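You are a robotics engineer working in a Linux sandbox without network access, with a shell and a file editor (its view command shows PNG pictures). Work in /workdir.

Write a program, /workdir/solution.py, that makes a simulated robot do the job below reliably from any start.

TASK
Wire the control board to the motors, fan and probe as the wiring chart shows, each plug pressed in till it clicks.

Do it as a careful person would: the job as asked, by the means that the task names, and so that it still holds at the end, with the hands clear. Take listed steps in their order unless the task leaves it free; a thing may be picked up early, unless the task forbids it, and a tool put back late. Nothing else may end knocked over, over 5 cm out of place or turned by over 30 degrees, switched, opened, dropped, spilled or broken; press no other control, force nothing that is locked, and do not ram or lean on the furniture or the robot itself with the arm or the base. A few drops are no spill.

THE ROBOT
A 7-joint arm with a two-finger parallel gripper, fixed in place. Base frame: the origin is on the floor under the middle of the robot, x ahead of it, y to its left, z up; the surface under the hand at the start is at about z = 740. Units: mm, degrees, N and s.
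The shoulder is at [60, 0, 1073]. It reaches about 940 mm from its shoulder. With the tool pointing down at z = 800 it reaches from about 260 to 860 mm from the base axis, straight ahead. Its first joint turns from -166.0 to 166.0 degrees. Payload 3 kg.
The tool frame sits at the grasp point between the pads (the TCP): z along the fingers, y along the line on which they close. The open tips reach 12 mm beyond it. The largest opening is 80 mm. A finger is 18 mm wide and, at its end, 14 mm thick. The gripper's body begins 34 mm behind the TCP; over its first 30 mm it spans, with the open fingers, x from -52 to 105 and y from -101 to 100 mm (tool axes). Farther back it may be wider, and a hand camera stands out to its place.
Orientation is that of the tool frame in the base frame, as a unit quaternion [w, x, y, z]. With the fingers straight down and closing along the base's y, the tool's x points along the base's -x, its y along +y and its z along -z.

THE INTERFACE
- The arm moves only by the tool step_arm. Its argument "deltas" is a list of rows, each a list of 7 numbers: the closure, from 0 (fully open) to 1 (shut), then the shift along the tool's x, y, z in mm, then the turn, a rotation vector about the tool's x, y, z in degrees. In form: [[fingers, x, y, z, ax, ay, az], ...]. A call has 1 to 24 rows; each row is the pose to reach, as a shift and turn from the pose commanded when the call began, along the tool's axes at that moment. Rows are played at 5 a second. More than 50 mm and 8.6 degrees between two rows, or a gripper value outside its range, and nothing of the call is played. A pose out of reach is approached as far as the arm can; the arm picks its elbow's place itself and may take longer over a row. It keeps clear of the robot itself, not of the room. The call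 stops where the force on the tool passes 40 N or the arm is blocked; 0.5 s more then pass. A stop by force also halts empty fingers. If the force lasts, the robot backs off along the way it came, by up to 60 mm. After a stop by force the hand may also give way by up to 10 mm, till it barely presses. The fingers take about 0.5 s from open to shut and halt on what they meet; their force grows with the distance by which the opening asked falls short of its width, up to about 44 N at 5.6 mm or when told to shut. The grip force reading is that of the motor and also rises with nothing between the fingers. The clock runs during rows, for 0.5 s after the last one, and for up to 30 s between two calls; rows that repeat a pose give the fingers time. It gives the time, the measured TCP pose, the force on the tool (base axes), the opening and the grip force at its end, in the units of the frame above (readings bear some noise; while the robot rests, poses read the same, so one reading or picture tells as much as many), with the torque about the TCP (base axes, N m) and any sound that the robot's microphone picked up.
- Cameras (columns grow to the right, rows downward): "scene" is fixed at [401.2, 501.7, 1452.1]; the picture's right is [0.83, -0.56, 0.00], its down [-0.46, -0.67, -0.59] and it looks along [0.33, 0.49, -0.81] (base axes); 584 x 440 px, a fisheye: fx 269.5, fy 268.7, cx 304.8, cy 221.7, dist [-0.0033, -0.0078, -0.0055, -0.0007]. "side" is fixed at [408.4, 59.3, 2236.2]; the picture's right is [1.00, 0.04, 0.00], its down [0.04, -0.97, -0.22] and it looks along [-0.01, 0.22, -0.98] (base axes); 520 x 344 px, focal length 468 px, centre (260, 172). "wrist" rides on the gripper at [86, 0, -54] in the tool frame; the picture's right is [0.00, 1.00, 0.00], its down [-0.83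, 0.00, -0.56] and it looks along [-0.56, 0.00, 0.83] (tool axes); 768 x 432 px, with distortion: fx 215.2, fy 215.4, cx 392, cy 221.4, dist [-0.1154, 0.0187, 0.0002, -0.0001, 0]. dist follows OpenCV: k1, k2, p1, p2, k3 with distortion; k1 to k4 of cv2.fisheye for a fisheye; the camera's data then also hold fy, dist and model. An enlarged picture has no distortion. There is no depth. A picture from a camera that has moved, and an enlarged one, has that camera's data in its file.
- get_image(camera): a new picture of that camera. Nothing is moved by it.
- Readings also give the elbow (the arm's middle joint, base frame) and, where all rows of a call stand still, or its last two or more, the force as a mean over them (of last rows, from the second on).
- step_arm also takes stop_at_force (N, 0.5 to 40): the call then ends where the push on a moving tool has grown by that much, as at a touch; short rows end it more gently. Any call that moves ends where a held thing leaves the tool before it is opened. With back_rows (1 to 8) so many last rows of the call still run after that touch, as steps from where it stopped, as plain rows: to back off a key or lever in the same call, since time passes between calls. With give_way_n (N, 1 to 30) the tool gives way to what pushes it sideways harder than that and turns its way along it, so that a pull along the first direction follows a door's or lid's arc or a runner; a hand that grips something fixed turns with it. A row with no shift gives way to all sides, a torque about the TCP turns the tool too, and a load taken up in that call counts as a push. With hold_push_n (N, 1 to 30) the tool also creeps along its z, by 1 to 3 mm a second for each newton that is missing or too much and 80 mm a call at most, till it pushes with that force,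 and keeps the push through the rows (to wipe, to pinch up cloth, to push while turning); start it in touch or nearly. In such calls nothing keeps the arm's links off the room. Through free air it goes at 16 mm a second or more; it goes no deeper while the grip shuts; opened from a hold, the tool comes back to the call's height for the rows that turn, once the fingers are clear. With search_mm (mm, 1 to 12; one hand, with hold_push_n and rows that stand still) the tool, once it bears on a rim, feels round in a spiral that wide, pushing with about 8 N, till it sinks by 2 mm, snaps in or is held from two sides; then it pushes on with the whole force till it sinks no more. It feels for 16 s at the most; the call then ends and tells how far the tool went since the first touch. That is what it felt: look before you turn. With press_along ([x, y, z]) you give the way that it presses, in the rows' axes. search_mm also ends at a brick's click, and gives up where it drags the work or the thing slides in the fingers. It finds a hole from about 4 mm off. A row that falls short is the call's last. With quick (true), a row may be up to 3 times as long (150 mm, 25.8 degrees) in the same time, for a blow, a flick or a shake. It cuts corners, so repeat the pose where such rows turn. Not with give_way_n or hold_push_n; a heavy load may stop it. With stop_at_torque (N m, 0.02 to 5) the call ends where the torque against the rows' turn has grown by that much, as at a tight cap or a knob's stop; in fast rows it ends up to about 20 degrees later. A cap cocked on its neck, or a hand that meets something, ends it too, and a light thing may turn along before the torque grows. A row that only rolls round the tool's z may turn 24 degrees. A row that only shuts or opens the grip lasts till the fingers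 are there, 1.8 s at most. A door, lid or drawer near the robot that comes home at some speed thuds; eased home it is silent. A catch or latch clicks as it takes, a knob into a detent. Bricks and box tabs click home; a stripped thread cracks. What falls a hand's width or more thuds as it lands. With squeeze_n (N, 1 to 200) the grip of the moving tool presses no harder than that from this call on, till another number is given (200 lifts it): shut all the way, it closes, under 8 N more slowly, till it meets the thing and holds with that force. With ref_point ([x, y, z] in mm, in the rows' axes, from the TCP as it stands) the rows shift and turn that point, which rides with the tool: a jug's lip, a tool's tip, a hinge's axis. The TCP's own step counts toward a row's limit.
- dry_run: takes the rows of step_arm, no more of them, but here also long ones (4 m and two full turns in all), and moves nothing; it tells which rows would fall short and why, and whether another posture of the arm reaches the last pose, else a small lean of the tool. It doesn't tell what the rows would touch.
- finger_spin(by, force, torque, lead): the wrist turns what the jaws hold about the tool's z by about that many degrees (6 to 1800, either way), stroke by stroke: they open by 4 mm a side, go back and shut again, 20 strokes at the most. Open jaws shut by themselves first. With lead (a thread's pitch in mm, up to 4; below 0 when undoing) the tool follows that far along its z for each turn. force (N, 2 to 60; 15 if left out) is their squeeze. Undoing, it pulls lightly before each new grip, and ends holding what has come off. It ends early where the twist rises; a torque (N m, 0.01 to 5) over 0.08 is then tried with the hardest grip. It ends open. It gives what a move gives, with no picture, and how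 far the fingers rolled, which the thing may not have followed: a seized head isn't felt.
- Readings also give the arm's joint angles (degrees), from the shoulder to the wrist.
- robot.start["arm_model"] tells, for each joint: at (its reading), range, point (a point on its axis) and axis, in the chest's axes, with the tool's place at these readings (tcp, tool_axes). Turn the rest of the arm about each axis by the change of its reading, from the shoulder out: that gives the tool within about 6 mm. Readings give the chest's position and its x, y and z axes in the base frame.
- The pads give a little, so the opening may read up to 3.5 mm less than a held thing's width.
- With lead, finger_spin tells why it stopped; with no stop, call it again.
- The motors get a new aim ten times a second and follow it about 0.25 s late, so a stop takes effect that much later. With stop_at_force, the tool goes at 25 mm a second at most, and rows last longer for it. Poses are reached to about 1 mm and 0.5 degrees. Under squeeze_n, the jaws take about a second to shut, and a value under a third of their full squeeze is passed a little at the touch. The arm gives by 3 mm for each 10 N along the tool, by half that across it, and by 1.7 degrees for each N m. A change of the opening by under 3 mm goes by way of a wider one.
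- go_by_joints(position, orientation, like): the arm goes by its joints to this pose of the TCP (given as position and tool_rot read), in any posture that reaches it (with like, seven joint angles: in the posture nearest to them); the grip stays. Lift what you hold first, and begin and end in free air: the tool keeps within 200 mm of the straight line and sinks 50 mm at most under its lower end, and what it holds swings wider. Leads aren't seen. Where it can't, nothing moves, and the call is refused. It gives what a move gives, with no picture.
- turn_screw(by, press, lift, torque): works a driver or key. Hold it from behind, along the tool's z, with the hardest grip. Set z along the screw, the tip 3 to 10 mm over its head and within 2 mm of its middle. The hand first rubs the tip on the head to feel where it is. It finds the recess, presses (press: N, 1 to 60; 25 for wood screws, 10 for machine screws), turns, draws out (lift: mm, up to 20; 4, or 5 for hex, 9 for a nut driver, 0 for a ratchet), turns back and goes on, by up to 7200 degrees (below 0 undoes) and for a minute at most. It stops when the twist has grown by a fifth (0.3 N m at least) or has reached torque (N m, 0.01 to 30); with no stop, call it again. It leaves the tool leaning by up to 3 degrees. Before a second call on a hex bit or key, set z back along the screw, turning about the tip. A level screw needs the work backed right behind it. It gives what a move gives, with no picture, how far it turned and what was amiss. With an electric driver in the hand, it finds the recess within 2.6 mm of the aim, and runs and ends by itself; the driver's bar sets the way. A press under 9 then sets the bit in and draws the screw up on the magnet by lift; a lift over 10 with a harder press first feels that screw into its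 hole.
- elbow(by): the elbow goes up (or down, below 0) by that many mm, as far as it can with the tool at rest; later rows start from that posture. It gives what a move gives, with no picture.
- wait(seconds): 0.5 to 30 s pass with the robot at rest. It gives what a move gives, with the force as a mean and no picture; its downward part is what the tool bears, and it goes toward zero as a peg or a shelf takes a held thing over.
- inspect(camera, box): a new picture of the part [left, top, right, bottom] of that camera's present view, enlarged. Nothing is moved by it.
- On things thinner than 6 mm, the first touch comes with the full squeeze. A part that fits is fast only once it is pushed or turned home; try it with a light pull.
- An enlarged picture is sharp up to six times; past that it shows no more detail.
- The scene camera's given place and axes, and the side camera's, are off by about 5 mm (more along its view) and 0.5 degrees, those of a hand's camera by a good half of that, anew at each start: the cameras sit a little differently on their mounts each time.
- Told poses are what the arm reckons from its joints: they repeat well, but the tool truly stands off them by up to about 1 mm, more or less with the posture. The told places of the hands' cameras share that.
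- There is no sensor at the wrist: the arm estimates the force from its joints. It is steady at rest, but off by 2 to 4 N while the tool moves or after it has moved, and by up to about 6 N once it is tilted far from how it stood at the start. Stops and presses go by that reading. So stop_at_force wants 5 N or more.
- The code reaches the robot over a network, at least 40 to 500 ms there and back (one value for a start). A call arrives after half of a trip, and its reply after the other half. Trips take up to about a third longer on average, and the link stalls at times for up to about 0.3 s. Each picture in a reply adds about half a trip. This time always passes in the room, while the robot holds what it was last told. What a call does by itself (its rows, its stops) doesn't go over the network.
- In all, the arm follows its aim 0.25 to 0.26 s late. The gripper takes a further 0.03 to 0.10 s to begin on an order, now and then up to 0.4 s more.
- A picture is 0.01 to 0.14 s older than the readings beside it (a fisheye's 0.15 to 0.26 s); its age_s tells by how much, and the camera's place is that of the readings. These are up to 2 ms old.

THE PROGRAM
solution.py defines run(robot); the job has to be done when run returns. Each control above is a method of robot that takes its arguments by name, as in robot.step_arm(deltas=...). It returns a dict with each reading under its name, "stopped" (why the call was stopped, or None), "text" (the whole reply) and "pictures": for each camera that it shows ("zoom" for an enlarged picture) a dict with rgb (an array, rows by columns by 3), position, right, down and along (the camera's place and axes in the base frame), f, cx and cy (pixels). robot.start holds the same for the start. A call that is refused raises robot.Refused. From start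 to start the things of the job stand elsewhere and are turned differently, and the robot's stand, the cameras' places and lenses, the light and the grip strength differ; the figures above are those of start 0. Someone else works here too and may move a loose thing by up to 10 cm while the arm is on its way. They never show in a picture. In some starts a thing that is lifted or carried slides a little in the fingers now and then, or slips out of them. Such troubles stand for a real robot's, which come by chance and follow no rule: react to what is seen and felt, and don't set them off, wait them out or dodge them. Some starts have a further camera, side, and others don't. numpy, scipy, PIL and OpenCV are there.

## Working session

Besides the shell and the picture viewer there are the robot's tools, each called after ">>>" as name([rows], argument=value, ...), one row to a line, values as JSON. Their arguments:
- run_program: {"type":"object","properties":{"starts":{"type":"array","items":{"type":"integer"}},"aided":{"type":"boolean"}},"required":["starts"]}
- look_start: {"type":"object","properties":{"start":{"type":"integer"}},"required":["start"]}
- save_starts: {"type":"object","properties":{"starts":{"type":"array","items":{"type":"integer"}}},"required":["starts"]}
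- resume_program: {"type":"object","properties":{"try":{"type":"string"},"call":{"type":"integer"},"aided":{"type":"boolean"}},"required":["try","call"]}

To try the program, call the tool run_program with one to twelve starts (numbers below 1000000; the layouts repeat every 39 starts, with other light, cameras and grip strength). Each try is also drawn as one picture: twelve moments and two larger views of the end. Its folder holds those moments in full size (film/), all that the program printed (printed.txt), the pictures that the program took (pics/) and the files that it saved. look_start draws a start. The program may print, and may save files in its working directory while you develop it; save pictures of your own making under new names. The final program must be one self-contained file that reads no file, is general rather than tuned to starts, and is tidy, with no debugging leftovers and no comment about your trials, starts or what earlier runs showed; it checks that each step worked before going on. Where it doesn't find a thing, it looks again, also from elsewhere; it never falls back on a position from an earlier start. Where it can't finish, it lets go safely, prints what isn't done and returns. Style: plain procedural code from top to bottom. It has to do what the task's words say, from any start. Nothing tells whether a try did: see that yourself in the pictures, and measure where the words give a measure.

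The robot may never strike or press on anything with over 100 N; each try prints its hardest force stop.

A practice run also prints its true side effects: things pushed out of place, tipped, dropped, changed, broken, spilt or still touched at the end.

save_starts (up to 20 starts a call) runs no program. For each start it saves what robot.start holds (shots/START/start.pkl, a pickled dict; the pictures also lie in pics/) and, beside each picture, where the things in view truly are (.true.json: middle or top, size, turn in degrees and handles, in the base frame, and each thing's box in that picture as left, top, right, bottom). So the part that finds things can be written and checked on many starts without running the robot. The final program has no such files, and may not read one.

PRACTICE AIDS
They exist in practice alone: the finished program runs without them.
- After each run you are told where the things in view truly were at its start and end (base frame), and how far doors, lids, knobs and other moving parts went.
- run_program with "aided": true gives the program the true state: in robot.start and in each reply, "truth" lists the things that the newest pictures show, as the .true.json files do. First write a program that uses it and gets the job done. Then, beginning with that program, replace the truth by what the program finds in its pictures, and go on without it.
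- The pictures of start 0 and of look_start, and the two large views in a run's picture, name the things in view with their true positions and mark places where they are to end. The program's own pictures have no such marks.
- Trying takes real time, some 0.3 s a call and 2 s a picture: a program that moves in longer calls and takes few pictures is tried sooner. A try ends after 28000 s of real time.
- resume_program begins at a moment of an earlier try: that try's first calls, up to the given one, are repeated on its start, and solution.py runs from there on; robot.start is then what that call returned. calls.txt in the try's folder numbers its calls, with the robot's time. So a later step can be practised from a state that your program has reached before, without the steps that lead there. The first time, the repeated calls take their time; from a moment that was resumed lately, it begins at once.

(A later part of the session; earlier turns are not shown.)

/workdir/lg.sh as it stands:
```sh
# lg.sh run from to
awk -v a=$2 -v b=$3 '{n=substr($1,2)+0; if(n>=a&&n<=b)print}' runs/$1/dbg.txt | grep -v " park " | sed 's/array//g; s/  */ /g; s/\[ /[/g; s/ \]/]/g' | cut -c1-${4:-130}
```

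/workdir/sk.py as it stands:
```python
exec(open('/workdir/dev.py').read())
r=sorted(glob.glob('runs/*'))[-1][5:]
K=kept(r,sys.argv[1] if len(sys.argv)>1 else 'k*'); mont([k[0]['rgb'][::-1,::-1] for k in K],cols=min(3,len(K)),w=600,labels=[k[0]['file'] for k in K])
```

>>> resume_program(try="025_start142", call=241, aided=true)

```text
start 142: the program ran to its end; ended at 393 s after 14 calls; force stops 0; side effects: none; picture: runs/029_start142/film.png
truly, at the start (base frame, mm): yellow lead middle [527.0, 154.0, 742.0]; yellow plug middle [432.0, 255.0, 745.0], turned 44.0 degrees; yellow plug middle [621.0, 52.0, 745.0], turned -137.0 degrees; green lead middle [119.0, 620.0, 742.0]; green plug middle [27.0, 723.0, 745.0], turned 43.0 degrees; green plug middle [214.0, 520.0, 745.0], turned -137.0 degrees; blue lead middle [199.0, 642.0, 742.0]; blue plug middle [98.0, 737.0, 745.0], turned 48.0 degrees; blue plug middle [304.0, 551.0, 745.0], turned -132.0 degrees; purple lead middle [505.0, 222.0, 742.0]; purple plug middle [389.0, 298.0, 745.0], turned 58.0 degrees; purple plug middle [620.0, 146.0, 745.0], turned -123.0 degrees; red lead middle [689.0, 266.0, 742.0]; red plug middle [575.0, 345.0, 745.0], turned 54.0 degrees; red plug middle [800.0, 183.0, 745.0], turned -126.0 degrees; orange lead middle [293.0, 698.0, 742.0]
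truly, at the end (base frame, mm): yellow lead middle [427.0, 517.0, 786.0]; yellow plug middle [400.0, 506.0, 775.0], turned 135.0 degrees; yellow plug middle [487.0, 581.0, 776.0], turned -45.0 degrees; green lead middle [426.0, 539.0, 780.0]; green plug middle [421.0, 485.0, 775.0], turned 135.0 degrees; green plug middle [436.0, 632.0, 776.0], turned -45.0 degrees; blue lead middle [489.0, 451.0, 780.0]; blue plug middle [442.0, 464.0, 775.0], turned 135.0 degrees; blue plug middle [589.0, 479.0, 776.0], turned -45.0 degrees; purple lead middle [482.0, 466.0, 797.0]; purple plug middle [464.0, 442.0, 775.0], turned 136.0 degrees; purple plug middle [539.0, 530.0, 776.0], turned -45.0 degrees; red lead middle [689.0, 266.0, 742.0]; red plug middle [575.0, 345.0, 745.0], turned 54.0 degrees; red plug middle [800.0, 183.0, 745.0], turned -126.0 degrees; orange lead middle [293.0, 698.0, 742.0]
8 plugged
```

```bash
cd /workdir && python sk.py; sh lg.sh 029_start142 218 230 220
```

```text
[220 376.4] . [-15.2 -11.1 45.1] F [0.6 1.4 0.2] w 14.9 [-14 67 61 126 -148 46 102]
[221 377.4] . [-15.1 -11. 45.1] F [0.8 1. -0.1] w 14.1 [-14 67 61 126 -148 46 102]
[222 379.6] . [-15.2 -11.1 45.1] F [1. 0.5 1.7] w 14.1 [-14 67 61 126 -148 46 102] STOP stopped in row 8: the force on the tool changed by as much as was asked; the commanded pose now lies on the row's line, as far along
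[222 379.6] FLUSH Y board [0. -0. 0.] snap
[224 382.9] . [-15.5 -10.6 64.] F [1. 1.2 -0.7] w 2.7 [-15 65 63 127 -145 45 101] STOP stopped in row 11: the held thing left the tool; the commanded pose is now the measured one EXTRA {'stopped in row 11': 'the held thi
[225 384.2] . [-15.5 -10.8 63.9] F [-0.1 1.9 -0.5] w 18.9 [-15 65 63 127 -145 45 101]
[226 385.4] . [-15.9 -18.7 101.] F [1.2 0.6 -1.5] w 18.9 [-19 60 67 131 -140 45 100]
[227 386.5] . [-14.5 -17.8 130.1] F [0.2 0.5 -1.3] w 18.9 [-21 57 71 132 -136 43 98]
[227 386.5] plan 9.15 1 1
[228 389.4] . [-15.8 -10.2 219.5] F [1.3 1. -0.9] w 18.9 [-4 68 84 92 -54 99 42]
[229 390.9] . [-15.9 -10.5 220.3] F [-0.1 1. -1.5] w 79.6 [-4 68 84 92 -54 99 42]
[229 390.9] plan 3.27 1 1
[230 393.2] . [-14.4 -57.8 138.3] F [0. 1. -1.] w 79.6 [-26 56 76 136 -108 45 78]
```

View /workdir/v/a.png

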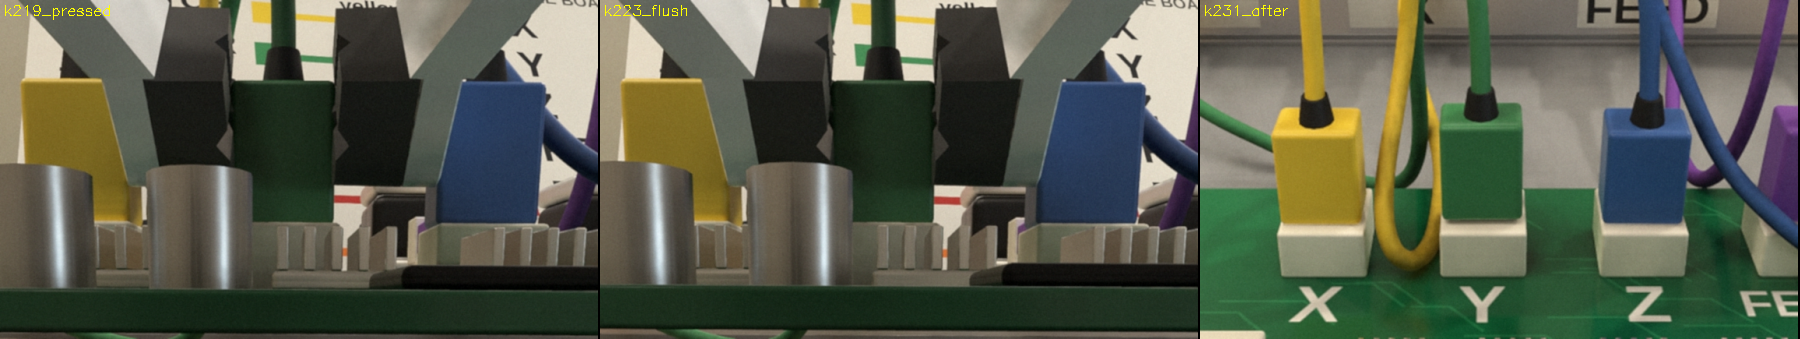

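```bash
cd /workdir && cat mk.sh && wc -l src/*.py && cat src/d_work.py
```

```text
cd /workdir; cat src/a_base.py src/dbg.py src/[b-z]_*.py $1 src/devrun.py > solution.py; python -c "import solution"
  374 src/a_base.py
  190 src/b_survey.py
  179 src/c_leads.py
   97 src/c_mchart.py
  621 src/d_work.py
   29 src/dbg.py
    5 src/devrun.py
 1495 total
# ---------------------------------------------------------------- planning a grasp

def fixtures():
    """Points on the board with its plugs, on the rail with its devices, and on the chart."""
    board = [grid(np.linspace(-83, 83, 25), np.linspace(-85, 27, 17), [-9]), grid(np.linspace(-68, 68, 18), np.linspace(-68, 8, 10), [2])]
    board += [grid([-7, 0, 7], [-5, 5], [12, 22]) + [*BOARD_SOCKETS[name], 0] for name, part in state["plugged"] if part == "board"]
    rail = [grid(np.linspace(-215, 215, 70), [8, 20, 35, 50, 60], [-16, 4, 24]), grid(np.linspace(-190, 190, 62), [0], [-6, 7]),
            grid(np.linspace(-190, 190, 62), [24, 34, 44], [37, 50])]
    chart = [grid(np.linspace(-222, 222, 38), np.arange(0, 320, 12), [10]) @ turned([60, 0, 0]).T]
    return np.vstack([out_of(state[part], points.reshape(-1, 3))
                      for part, grids in (("board", board), ("rail", rail), ("chart", chart)) for points in grids])


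def box_gap(boxes, points):
    """The least distance from the points to boxes given as (low corner, high corner)."""
    boxes = np.array(boxes, float)[:, :, None]
    return length(np.maximum(boxes[:, 0] - points, points - boxes[:, 1]).clip(0)).min(initial=99)


def hand_room(pose, obstacles):
    """How far the hand, fingers aside, keeps from the table and the obstacles."""
    corners = np.array([grid(*np.transpose(box)) for box in HAND_BOXES])
    return min(box_gap(HAND_BOXES, into(pose, obstacles)), out_of(pose, corners)[..., 2].min() - state["table"])


def finger_room(pose, obstacles, width, opening):
    """How far the fingers keep from the obstacles while they close from the opening on a thing of that width."""
    points = into(pose, obstacles)
    points[:, 1] = np.abs(points[:, 1])
    return box_gap([((-9, width / 2, -8), (9, opening / 2 + 14, 12)),
                    ((-11, width / 2, -34), (11, opening / 2 + 26, -8))], points)


def grasp_of(lean):
    """The tool in the plug's frame: leaning back over the cable, with the camera on the nose's side."""
    axes = tool_axes(180, -lean)
    return np.array([8.3 - (axes @ [9, 0, 12])[0], 0, -4.0 - (axes @ [-9, 0, 12])[2]]), axes


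def lying(plug):
    """The plug's frame once it lies flat on the table."""
    return np.r_[plug[0][:2], state["table"] + 5], turned(UP * bearing(plug[1][:, 0]))


def grasp_pose(plug, lean):
    return chained(lying(plug), grasp_of(lean))


def seat_of(name, part):
    """The frame of a plug that sits in the socket."""
    if part == "board":
        return chained(state["board"], (np.array([*BOARD_SOCKETS[name], 10.0]), np.array([[0, 1, 0], [0, 0, -1], [-1, 0, 0]])))
    return chained(state["rail"], (np.array([state["rail places"][name], -10.0, 0]), turned(UP * 90)))


def clutter_around(plug, name, table):
    """The map's points without the plug itself and the start of its cable."""
    x, y, _ = np.abs(into(plug, table["points"]) + [9, 0, 0]).T
    return table["tops"][(x > 31) | (y > PLUG_WIDTH[name] / 2 + 5) | (table["tint"] != NAMES.index(name))]


def misses_at(name, place):
    """The leans of the hand with which a plug of the lead was missed at this place."""
    return [lean for missed, lean in state["misses"][name] if length(missed - place) < 15]


def grasp_options(name, part, table):
    """The ways to grip a plug of the lead for that part (or for the table), as (cost, lean, opening, plug)."""
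    width, options = PLUG_WIDTH[name], []
    for plug in rough_plugs(table, name):
        clutter, misses = clutter_around(plug, name, table), misses_at(name, plug[0])
        obstacles = np.vstack([fixtures(), clutter])
        for rank, lean in enumerate(LEANS[part]):
            pose = grasp_pose(plug, lean)
            goal = pose if part == "table" else chained(seat_of(name, part), grasp_of(lean))
            room = hand_room(pose, obstacles)
            plays = [play for play in (10, 7, 4, 0) if finger_room(pose, obstacles, width, width + play) > 0.5]
            if room > 1 and plays and len(misses) < 2:
                awkward = max(strain(pose), strain(shifted(pose, UP * 70))) + strain(goal)
                cramped = 10 / room + 10 / (hand_room(goal, clutter) + 1) + (10 - plays[0]) ** 2 / 8
                if awkward < 25:
                    cost = rank + 2 * awkward + cramped + 20 * len(misses) + 5 * (lean in misses)
                    options.append((cost, lean, width + max(plays[0], 3), plug))
    return options


def side_of(name):
    return np.sign(state["rail places"][name])


def parked(name, angle):
    """Where the free plug comes to rest when its lead is laid out from the rail at this angle."""
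    place = seat_of(name, "rail")[0] + toward(ahead() + 180 + side_of(name) * 0.88 * angle) * min(258, 298 - 1.1 * angle)
    return lying((place, turned(UP * (ahead() + 180 + side_of(name) * 1.35 * angle))))


def parking(name, table):
    """The angle at which to lay the lead out from the rail so that its free plug can be gripped: (score, angle)."""
    others = table["points"][table["tint"] != NAMES.index(name)]
    angles, scores = np.arange(10, 80, 3), []
    for angle in angles:
        plug = parked(name, angle)
        free = box_gap([((-25, 0, -20), (15, 0, 20))], into(plug, others)) - 24
        strays = [chained(plug, ([0, aside, 0], turned(UP * turn))) for aside, turn in ((-22, 0), (22, 0), (0, -15), (0, 15))]
        blocked = sum(hand_room(grasp_pose(stray, LEANS["board"][1]), fixtures()) < 2 for stray in strays)
        scores.append(min(free, 30, into(state["board"], plug[0])[1] + 130) - 10 * blocked - abs(angle - 45) / 10)
    scores = ndimage.uniform_filter1d(scores, 3)
    return scores.max(), angles[scores.argmax()]


# ---------------------------------------------------------------- handling a plug

def holding(plug):
    """The tool pose that puts the held plug at this frame."""
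    return chained(plug, inverse(state["hold"]))


def edgewise():
    """Whether the plug is held by its broad faces."""
    return abs(state["hold"][1][1, 1]) < 0.5


def heading_of(pose):
    return bearing(pose[1][:, 1]) - 90


def board_route(name, start):
    """Tool poses from the grip to just before the board's socket. They keep the cable slack, and come in low
    from the robot's side so that the fingers push other cables away from the mouth."""
    seated = holding(seat_of(name, "board"))
    front_row = any(part == "board" and BOARD_SOCKETS[other][1] for other, part in state["plugged"])
    offset = [side_of(name) * 25, -15, 32] if BOARD_SOCKETS[name][1] else [0, -14, 75] if front_row else [0, -42, 32]
    entry = shifted(seated, state["board"][1] @ offset)
    raised = shifted(start, UP * 60 + unit((seat_of(name, "rail")[0] - start[0]) * [1, 1, 0]) * 35)
    squared = between(raised, entry, 0.4)[0] + UP * 18, tool_axes(heading_of(seated), -30)
    return [raised, between(raised, squared, 0.5)] + [between(squared, entry, share) for share in np.linspace(0, 1, 4)]


def seen_near(picture, name, expected, stiffness, tolerance):
    """The frame of a plug that should lie about as expected; None where it is not seen clearly."""
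    try:
        misfit, plug = fit_plug([plug_sight(picture, name, expected[0])], PLUG_WIDTH[name], [expected], np.array(stiffness))
    except Trouble:
        return None
    DBG("near", name, misfit, into(expected, plug[0]), turn_of(expected[1].T @ plug[1]))
    return None if misfit > tolerance or apart(expected, plug, 12, 40) else plug


def seen_hold(robot, name):
    """The held plug's frame in the tool's, as the camera sees it, or None."""
    if edgewise():
        return None
    expected = chained(tool_pose(), state["hold"])
    picture = photo(robot, around(out_of(expected, [2, 0, 0]), 19))
    DBGKEEP("hold", picture, name, expected)
    plug = seen_near(picture, name, expected, [1e-4, 1e-2, 1e-4, 1e3, 1e-3, 0.1], 0.35)
    if plug:
        state["midline"] = into(tool_pose(), plug[0])[1]
    return plug and chained(inverse(tool_pose()), plug)


def reach_down(robot, pose, opening):
    """Bring the open fingers down to the pose, gently at the end."""
    state["closure"] = 1 - opening / 80
    if glide(robot, [shifted(pose, UP * 16)], 20):
        glide(robot, [pose], 4, stop_at_force=9)
    if apart(pose, tool_pose(), 3, 3):
        raise Trouble("something is in the fingers' way")


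def grips(robot, width):
    """Shut the fingers. True where they hold something of that width."""
    set_fingers(robot, 0)
    return abs(held_width() - width) < 0.55


def flatten(robot, plug, pose, opening):
    """Pinch the upper part of a tilted plug lightly, and press it flat on the table."""
    set_fingers(robot, opening)
    reach_down(robot, shifted(pose, UP * max(plug[0][2] - state["table"] - 2, 4)), opening)
    set_fingers(robot, 0, 5)
    if held_width() < 5:
        set_fingers(robot, opening)
    glide(robot, [pose], 1)


def take_hold(name, reach):
    """From now on the grip is watched. The reach is the length of lead between the fingers and its far end."""
    pitch = -min(np.degrees(np.arcsin(tool_pose()[1][2, 0])), 40)
    state["held"] = {"name": name, "width": held_width(), "reach": reach, "pitch": pitch}


def confirm_hold(robot, name, tolerance):
    """Check by sight how the gripped plug sits between the fingers."""
    state["seen hold"] = seen_hold(robot, name) or state["hold"]
    slid = into(state["hold"], state["seen hold"][0])[0]
    if apart(state["hold"], state["seen hold"], [tolerance, 5, 7], 15):
        raise Trouble("the plug sits badly between the fingers")
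    if abs(slid) > 2:
        state["hold"] = chained(state["hold"], ([slid, 0, 0], np.eye(3)))
    take_hold(name, 255)


def look_at_plug(robot, name, part, lean, rough):
    """The plug's frame, from two close views."""
    plug, sights = rough, []
    for height, aside, back in ((110, 85, lean - 15), (55, 0, 0)):
        pose = grasp_pose(plug, lean)
        later = [pose] + (board_route(name, pose) + [holding(seat_of(name, part))] if part == "board" else [])
        above = shifted(pose, UP * (height + max(plug[0][2] - rough[0][2], 0)) - rough[1][:, 0] * back)
        inward = pose[1][:, 1] * aside * np.sign(pose[1][:, 1] @ (state["board"][0] * 0.8 - pose[0]))
        follow(robot, [shifted(above, inward if strain(shifted(above, inward)) < 10 else -inward)], later)
        sights.append(plug_sight(photo(robot, around(plug[0], 42)), name, plug[0]))
        DBGKEEP("look", sights[-1]["picture"], name, plug)
        misfit, plug = plug_pose(sights, PLUG_WIDTH[name])
        DBG("plug", misfit, into(state["board"], plug[0]), wrapped(bearing(plug[1][:, 0]) - ahead()))
        if len(sights) == 1 and misfit > 0.25:
            plug = between(plug, rough, 0.5)[0], rough[1]
        if length((plug[0] - rough[0])[:2]) > 20 or plug[1][:, 0] @ rough[1][:, 0] < 0.5:
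            raise Trouble("the plug does not lie as the map showed")
    if misfit > 0.5:
        raise Trouble("the plug was not made out")
    return plug


def pick(robot, name, part, options):
    """Grip a plug in the best of the ways: across its width, or edgewise if it lies on its side."""
    _, lean, opening, rough = min(options, key=lambda option: option[0])
    state["misses"][name].append((rough[0], lean))
    state["hold"], width = inverse(grasp_of(lean)), PLUG_WIDTH[name]
    plug = look_at_plug(robot, name, part, lean, rough)
    middle, axes = lying(plug)
    pose = shifted(grasp_pose(plug, lean), axes[:, 0] * (-5 if abs(plug[1][2, 1]) > 0.6 else 0))
    tilted, roll = apart(lying(plug), plug, 3.5, 8), 0
    if not tilted:
        reach_down(robot, pose, opening)
    if tilted or not grips(robot, width):
        flatten(robot, plug, pose, opening)
        DBG("FLATTEN", name, plug[0][2] - state["table"], np.degrees([np.arcsin(plug[1][2, 0]), np.arctan2(plug[1][2, 1], plug[1][2, 2])]), held_width())
        if grips(robot, PLUG_THICKNESS - 0.3):
            middle[2], roll = state["table"] + width / 2, 90 * np.sign(BOARD_SOCKETS[name][0])
        elif not grips(robot, width):
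            raise Trouble("the plug is not squarely between the fingers")
    if roll and part == "rail":
        state["sideways"][name] += 1
        raise Trouble("the plug lies on its side")
    state["hold"] = into(tool_pose(), middle) * [1, 0, 1], state["hold"][1] @ turned([roll, 0, 0])
    confirm_hold(robot, name, 5)
    state["misses"][name] = []


def outstretched(place, heading, pitch):
    """A tool pose with the fingers swung away from the robot where that helps it reach: far out and high up."""
    swing = np.clip((length(place[:2]) + place[2] - TABLE_Z - 750) / 8, 0, 20)
    return place, turned(toward(bearing(place) - 90) * swing) @ tool_axes(heading, pitch)


def hoist(height):
    """The tool pose, above the table's middle, that lets the held lead hang free."""
    x, y, _ = into(state["board"], tool_pose()[0])
    place = out_of(state["board"], [np.clip(x, -270, 270), np.clip(y, -30, 20), height - BOARD_MOUTH_Z])
    return outstretched(place, heading_of(tool_pose()), -10)


def laying_course(name, angle, height):
    """Tool poses that set the hanging end of the lead down and lay the cable from there to above the rail's socket."""
    seat = seat_of(name, "rail")
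    landing = seat[0] - toward(ahead() + side_of(name) * angle) * 245
    swivel = min(side_of(name) * angle, wrapped(bearing(landing - state["chest"]) - ahead()))
    first, last = landing + toward(ahead() + swivel) * 45, out_of(seat, [-14, 0, 0])
    return [holding((np.r_[(first + (last - first) * share)[:2], state["table"] + high],
                     turned(UP * (ahead() + swivel * (1 - share)))))
            for share, high in ((0, height), (0, 272), (0.24, 240), (0.56, 195), (1, 106))]


def carry_to_rail(robot, name, table):
    """Lift the whole lead, lay it out toward a free place, and bring the held plug before its socket."""
    seat, angle = seat_of(name, "rail"), parking(name, table)[1]
    glide_freely(robot, [shifted(tool_pose(), UP * 70)], 20)
    height = 400 if into(state["board"], tool_pose()[0])[0] * side_of(name) < 100 else 320
    before = holding(shifted(seat, -seat[1][:, 0] * 12))
    DBG("LAY", angle, into(state["board"], parked(name, angle)[0]))
    course = [hoist(height), *laying_course(name, angle, height)]
    if (name, "board") in state["plugged"]:
        course = [(seat_of(name, "board")[0] + UP * 140, course[-1][1]), course[-1]]
    follow(robot, course, [before])
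    glide_freely(robot, [before], 15)


def line_up(robot, name):
    """Allow in the hold for how far the plugs beside the socket are seen to stand aside."""
    seats = {other: seat_of(other, part) for other, part in state["plugged"]
             if length(seat_of(other, part)[0] - seat_of(name, "board")[0]) < 35}
< truncated lines 304-326 >
..._pose(), UP * 25), route[0]], 20)
    follow(robot, route[1:], [seated])
    glide_freely(robot, [at_level(route[-1], seated[0][2] + 13)], 10)
    come_over_socket(robot, name)


def pick_in_socket(robot, name, part, gap):
    """Grip a plug that stands in its socket, short of home by about the gap."""
    plug, width = chained(seat_of(name, part), ([-gap, 0, 0], np.eye(3))), PLUG_WIDTH[name]
    lean = min(LEANS[part], key=lambda lean: strain(chained(plug, grasp_of(lean))) + lean / 10)
    state["misses"][name].append((plug[0], lean))
    state["hold"] = inverse(grasp_of(lean))
    follow(robot, [shifted(holding(plug), UP * 80 + plug[1][:, 2] * 14)], [holding(plug)])
    if part == "rail":
        reach_down(robot, holding(plug), width + 8)
    else:
        set_fingers(robot, width + (6 if BOARD_SOCKETS[name][1] else 1.4))
        come_over_socket(robot, name)
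        glide_freely(robot, [holding(plug)], 4)
    state["hold"] = inverse(grasp_of(lean))
    if not grips(robot, width):
        raise Trouble("the plug is not squarely between the fingers")
    confirm_hold(robot, name, 8)


def unplug_from_board(robot, name):
    pick_in_socket(robot, name, "board", 0)
    state["plugged"].discard((name, "board"))
    state["misses"][name], state["sideways"][name] = [], 0
    glide(robot, [shifted(tool_pose(), UP * 15)], 3)


def press_home(robot, name, part):
    """Feel the held plug into the socket and press it in. True once it has clicked."""
    seat = seat_of(name, part)
    way = seat[1][:, 0]
    for search, push, doubt in ((4, 18, 1.0), (7, 24, 0.5)):
        seen = seen_hold(robot, name)
        if seen and apart(state["seen hold"], seen, np.array([2.5, 5, 5]) * doubt, 12 * doubt):
            state["hold"] = chained(state["hold"], chained(inverse(state["seen hold"]), seen))
            state["seen hold"] = seen
            DBG("SLID")
            if hand_room(holding(seat), fixtures()) < 1:
                return False
        before = shifted(holding(seat), -way * 10)
        glide(robot, [before], 10)
        reply = note(robot.step_arm(deltas=[[1, 0, 0, 0, 0, 0, 0]] * 6, hold_push_n=push, search_mm=search,
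                                    press_along=(way @ tool_pose()[1]).tolist()))
        DBG("PRESS", name, part, (tool_pose()[0] - holding(seat)[0]) @ seat[1], state["heard"])
        if "snap" in reply.get("heard", ""):
            return True
        glide(robot, [shifted(tool_pose(), way * ((before[0] - tool_pose()[0]) @ way - 2))], 4)
    return False


def press_flush(robot, name, part):
    """Let the latched plug straighten in a light grip, and press it once more."""
    seat = seat_of(name, part)
    set_fingers(robot, 0, 1)
    astray = (holding(seat)[0] - tool_pose()[0]) @ seat[1][:, 2]
    if abs(astray) > 2:
        glide(robot, [shifted(tool_pose(), seat[1] @ [-1, 0, astray])], 2)
    set_fingers(robot, 0)
    glide(robot, [shifted(tool_pose(), seat[1][:, 0] * 9)], 1, stop_at_force=16)
    DBG("FLUSH", name, part, (tool_pose()[0] - holding(seat)[0]) @ seat[1], state["heard"])


def let_go(robot):
    """Release what the fingers hold and raise the hand. Between plugs they have no room to open, and slide off first."""
    state["held"], opening = None, min(held_width() + 4, 80)
    if any(20 < length(seat_of(*end)[0] - tool_pose()[0]) < 40 for end in state["plugged"]):
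        glide(robot, [tool_pose()] * 5 + [shifted(tool_pose(), UP * 20)], 4, squeeze_n=1)
    set_fingers(robot, opening)
    pose = tool_pose()
    glide(robot, [shifted(pose, UP * 30 - pose[1][:, 2] * 10)], 13)
    glide(robot, [shifted(pose, UP * 60 - pose[1][:, 2] * 10)], 16)
    upright = tool_axes(heading_of(pose), -20)
    follow(robot, [at_level((pose[0], upright), max(pose[0][2], state["table"] + 220))])
    set_fingers(robot, 80)


# ---------------------------------------------------------------- moving a lead whose plug cannot be gripped

def anchor_of(name):
    """Where the lead is plugged in, or None."""
    return next((seat_of(name, part)[0] for part in ("rail", "board") if (name, part) in state["plugged"]), None)


def cable_lengths(points, anchor):
    """How much cable there is at least between the anchor and each of the lead's points."""
    tree, straight = cKDTree(points[:, :2]), length(points - anchor)
    along = dijkstra(tree.sparse_distance_matrix(tree, 9), indices=straight.argmin()) + straight.min()
    return np.where(np.isfinite(along), np.maximum(along, straight), straight)


def cable_grasp(tables, name, anchor):
    """The best free place to pinch the cable, far from the anchor or else near an end: (pose, opening, how far).
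    The tool's x points along the cable, toward that end."""
    points, thick = lead_points(tables, name)
    if len(points) < 30:
        raise Trouble("the lead is not in sight")
    far = length(points - points.mean(0)) + 150 if anchor is None else cable_lengths(points, anchor)
    firm, loose = [fixtures()], [fixtures()]
    for other in set(NAMES) - {name}:
        spots, plugs = lead_points(tables, other)
        firm.append(spots[plugs | (anchor_of(other) is not None)][::3] + UP * 2)
        loose.append(spots[::3] + UP * 2)
    choices = []
    for k in np.unique(points[:, :2] // 9, axis=0, return_index=True)[1]:
        near = length(points - points[k]) < 14
        if near.sum() < 25 or thick[near].any() or far[k] < 110:
            continue
        middle = points[near].mean(0)
        way = np.linalg.svd(points[near] - middle)[2][0]
        way *= np.sign(way @ (far[near] @ (points[near] - middle)))
        obstacles = np.vstack([*firm, points[length(points - middle) > 30]])
        for skew, deep in grid([0, -25, 25, -45, 45], [7, 3]).reshape(-1, 2):
            pose = np.r_[middle[:2], max(middle[2] - deep, state["table"]) + 12], tool_axes(bearing(-way) + skew, 0)
            opening = 13 + 0.4 * abs(skew)
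            room = min(hand_room(pose, firm[0]), finger_room(pose, obstacles, 0, opening))
            if room > 1.5 and abs(way[2]) < 0.7:
                room = min(room, finger_room(pose, np.vstack(loose), 0, opening))
                merit = far[k] / 12 + min(room, 8) + 15 * (room > 1.5) - abs(skew) / 12 + deep / 3 + 4 * np.random.rand()
                choices.append((merit, pose, opening, far[k]))
    for _, pose, opening, reach in sorted(choices, key=lambda choice: -choice[0])[:60]:
        if strain(shifted(pose, UP * 90)) < 4 and strain(pose) < 4:
            return pose, opening, reach
    raise Trouble("the cable cannot be reached")


def free_lane(table, name, pitch):
    """Tool poses that lay a hanging lead down, outward, in the freest strip beside the board."""
    others = into(state["board"], table["points"][table["tint"] != NAMES.index(name)])

    def freedom(lane):
        return min(box_gap([((170, lane[1], -99), (470, lane[1], 99))], others * [lane[0], 1, 1]), 70) - abs(lane[1] + 20) / 8

    side, y = max(grid([-1, 1], range(-100, 61, 10)).reshape(-1, 2), key=freedom)
    course = [outstretched(out_of(state["board"], [side * x, y, high - BOARD_MOUTH_Z]), ahead() + side * 70, pitch)
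              for x, high in ((200, 380), (200, 260), (260, 190), (330, 120), (370, 22))]
    return course[:-1] + [(course[-1][0], tool_axes(ahead() + side * 70, pitch))]


def lay_down(robot, table):
    """Lay the held lead out where there is room: away from its socket if one end is plugged in."""
    name, pitch = state["held"]["name"], state["held"]["pitch"]
    anchor = anchor_of(name)
    DBG("LAYDOWN", name)
    glide(robot, [shifted(tool_pose(), UP * 50)], 15)
    if anchor is None:
        course = [hoist(400), *free_lane(table, name, pitch)]
    else:
        plug = parked(name, parking(name, table)[1])
        place = anchor + unit(plug[0] - anchor) * min(state["held"]["reach"], 257 if (name, "rail") in state["plugged"] else 215)
        end = np.r_[place[:2], state["table"] + 22], tool_axes(bearing(-plug[1][:, 0]), pitch)
        raised = shifted(end, UP * 70 + (anchor - place) * 0.12)
        course = [shifted(between(tool_pose(), raised, 0.5), UP * 25), raised, end]
    follow(robot, course[:-1], course[-1:])
    glide(robot, course[-1:], 10, stop_at_force=9)
    state["misses"][name] = []


def take_cable(robot, name):
    """Pinch the lead by its cable."""
    tables = [overview(robot, variant) for variant in (1, 2, 0)][::-1]
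    pose, opening, reach = cable_grasp(tables, name, anchor_of(name))
    DBG("SHIFT", name, into(state["board"], pose[0]) + [0, 0, 28], wrapped(bearing(pose[1][:, 0]) - ahead()), opening)
    follow(robot, [shifted(pose, UP * 90)], [pose])
    set_fingers(robot, opening)
    reach_down(robot, pose, opening)
    set_fingers(robot, 0)
    if not 2 < held_width() < 9:
        raise Trouble("the cable was missed")
    take_hold(name, min(reach - 8, 215))


def lead_in_way(name, part, table):
    """The loose lead that keeps the fingers from the plug, or else the plug's own lead."""
    for other in NAMES:
        if other != name and not {(other, "rail"), (other, "board")} <= state["plugged"]:
            without = {key: table[key][table["tint"] != NAMES.index(other)] for key in ("points", "tops", "tint", "depth")}
            if grasp_options(name, part, without):
                return other
    return name


def take_up(robot, name, table):
    """Grip a lead to lay it elsewhere: by a plug where one is free, else by the cable."""
    options = grasp_options(name, "table", table)
    if options:
        pick(robot, name, "table", options)
    else:
        take_cable(robot, name)


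# ---------------------------------------------------------------- the job

def check_sockets(robot):
    """Look at all sockets, and forget the plugs that have come out. Returns the ends that stand in theirs unlatched."""
    home, present, standing = set(), set(), set(ENDS)
    for part, x, swivel, pitch, distance in (("board", 0, 25, 15, 205), ("board", 0, -25, 15, 205),
                                             ("rail", -100, 0, -8, 250), ("rail", 100, 0, -8, 250)):
        go_look(robot, out_of(state[part], [x, -15, 0]), ahead() + swivel, pitch, distance)
        picture = photo(robot, [around(seat_of(name, part)[0], 25) for name in NAMES])
        DBGKEEP("check", picture, part)
        tint = tints(picture["rgb"])
        for name in NAMES:
            seat = seat_of(name, part)
            face = 5 * np.sign(into(seat, camera_of(picture)[0])[2])
            front, rear = (sample(tint == NAMES.index(name), project(picture, out_of(seat, grid(strip, range(-4, 5), [face])))).mean()
                           for strip in ((7.4, 8, 8.6), range(-9, 2)))
            DBG("check", name, part, front, rear)
            if front > 0.3:
                home.add((name, part))
            if max(front, rear) > 0.25:
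                present.add((name, part))
            if rear < 0.45:
                standing.discard((name, part))
    DBG("CHECK loose", state["plugged"] - home, "standing", standing - (state["plugged"] & home))
    state["plugged"] &= home if "pop" in state["heard"] else present
    return standing - state["plugged"]


def next_end(table, ends):
    """Which open end comes next: a begun lead first, inner leads before outer ones, the board's front row last."""
    names = [name for name in NAMES if (name, "rail") in ends or (name, "board") in ends]
    names = [name for name in names if any(end[0] == name for end in state["plugged"])] or names
    names = [name for name in names if not BOARD_SOCKETS[name][1]] or names
    names.sort(key=lambda name: -abs(state["rail places"][name]))
    choices = [(name, "rail" if (name, "rail") in ends else "board") for name in {side_of(n): n for n in names}.values()]
    return max(choices, key=lambda end: (bool(grasp_options(*end, table)), parking(end[0], table)[0]))


def connect(robot, name, part, table, standing):
    """One attempt at an end of a lead. Where its plug cannot be gripped for that, a lead is taken up to make room.
    Only the board takes a plug edgewise, so a lead that lies on its side reaches the rail by way of the board."""
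    if state["sideways"][name] > 1 and (name, "board") not in state["plugged"]:
        part = "board"
    options = grasp_options(name, part, table)
    DBG("PICK", name, part, [(into(state["board"], p[0])[:2], round(wrapped(bearing(p[1][:, 0]) - ahead()))) for p in rough_plugs(table, name)], len(options))
    if (name, part) in standing and not misses_at(name, seat_of(name, part)[0]):
        pick_in_socket(robot, name, part, 4)
    elif (name, "board") in state["plugged"] and len(misses_at(name, seat_of(name, "board")[0])) < 2:
        unplug_from_board(robot, name)
        carry_to_rail(robot, name, table)
    elif not options:
        return take_up(robot, lead_in_way(name, part, table), table)
    elif part == "board":
        pick(robot, name, part, options)
        carry_to_board(robot, name)
    else:
        pick(robot, name, part, options)
        carry_to_rail(robot, name, table)
    if not press_home(robot, name, part):
        raise Trouble("the plug did not click")
    state["plugged"].add((name, part))
    press_flush(robot, name, part)
    let_go(robot)


def attempt(step, robot, *details):
    """Run a step. False where it did not work out."""
    try:
        step(robot, *details)
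    except (Trouble, robot.Refused, np.linalg.LinAlgError) as trouble:
        print(f"Setback: {trouble}")
        DBG("TROUBLE", trouble)
        DBGPIC(robot, "trouble")
        return False
    return True


def open_ends():
    return [end for end in ENDS if end not in state["plugged"] and state["attempts"][end[0]] < ATTEMPTS_PER_LEAD]


def take_turn(robot):
    """Empty the hand, check the sockets where there is doubt, and make one attempt at the next open end."""
    doubt = state["closure"] > 0 or "pop" in state["heard"] or not open_ends()
    if state["closure"]:
        let_go(robot)
    DBGSTATE()
    standing = check_sockets(robot) if doubt else set()
    state.update(heard="", finished=not open_ends())
    if open_ends():
        table = overview(robot, 0)
        name, part = next_end(table, open_ends())
        state["attempts"][name] += 1
        attempt(connect, robot, name, part, table, standing)
        if state["held"]:
            lay_down(robot, table)


def run(robot):
    robot = DBGRobot(robot)
    begin(robot)
    surveyed = attempt(survey, robot) or attempt(survey, robot)
    if surveyed and any(attempt(read_wiring, robot, *view) for view in CHART_VIEWS):
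        for _ in range(ATTEMPTS_PER_LEAD * len(NAMES)):
            attempt(take_turn, robot)
            if state["finished"]:
                break
    if state["closure"]:
        attempt(let_go, robot)
    undone = [f"the {name} lead at the {part}" for name, part in ENDS if (name, part) not in state["plugged"]]
    print("Not plugged in: " + ", ".join(undone) if undone else "All twelve plugs clicked home.")
```

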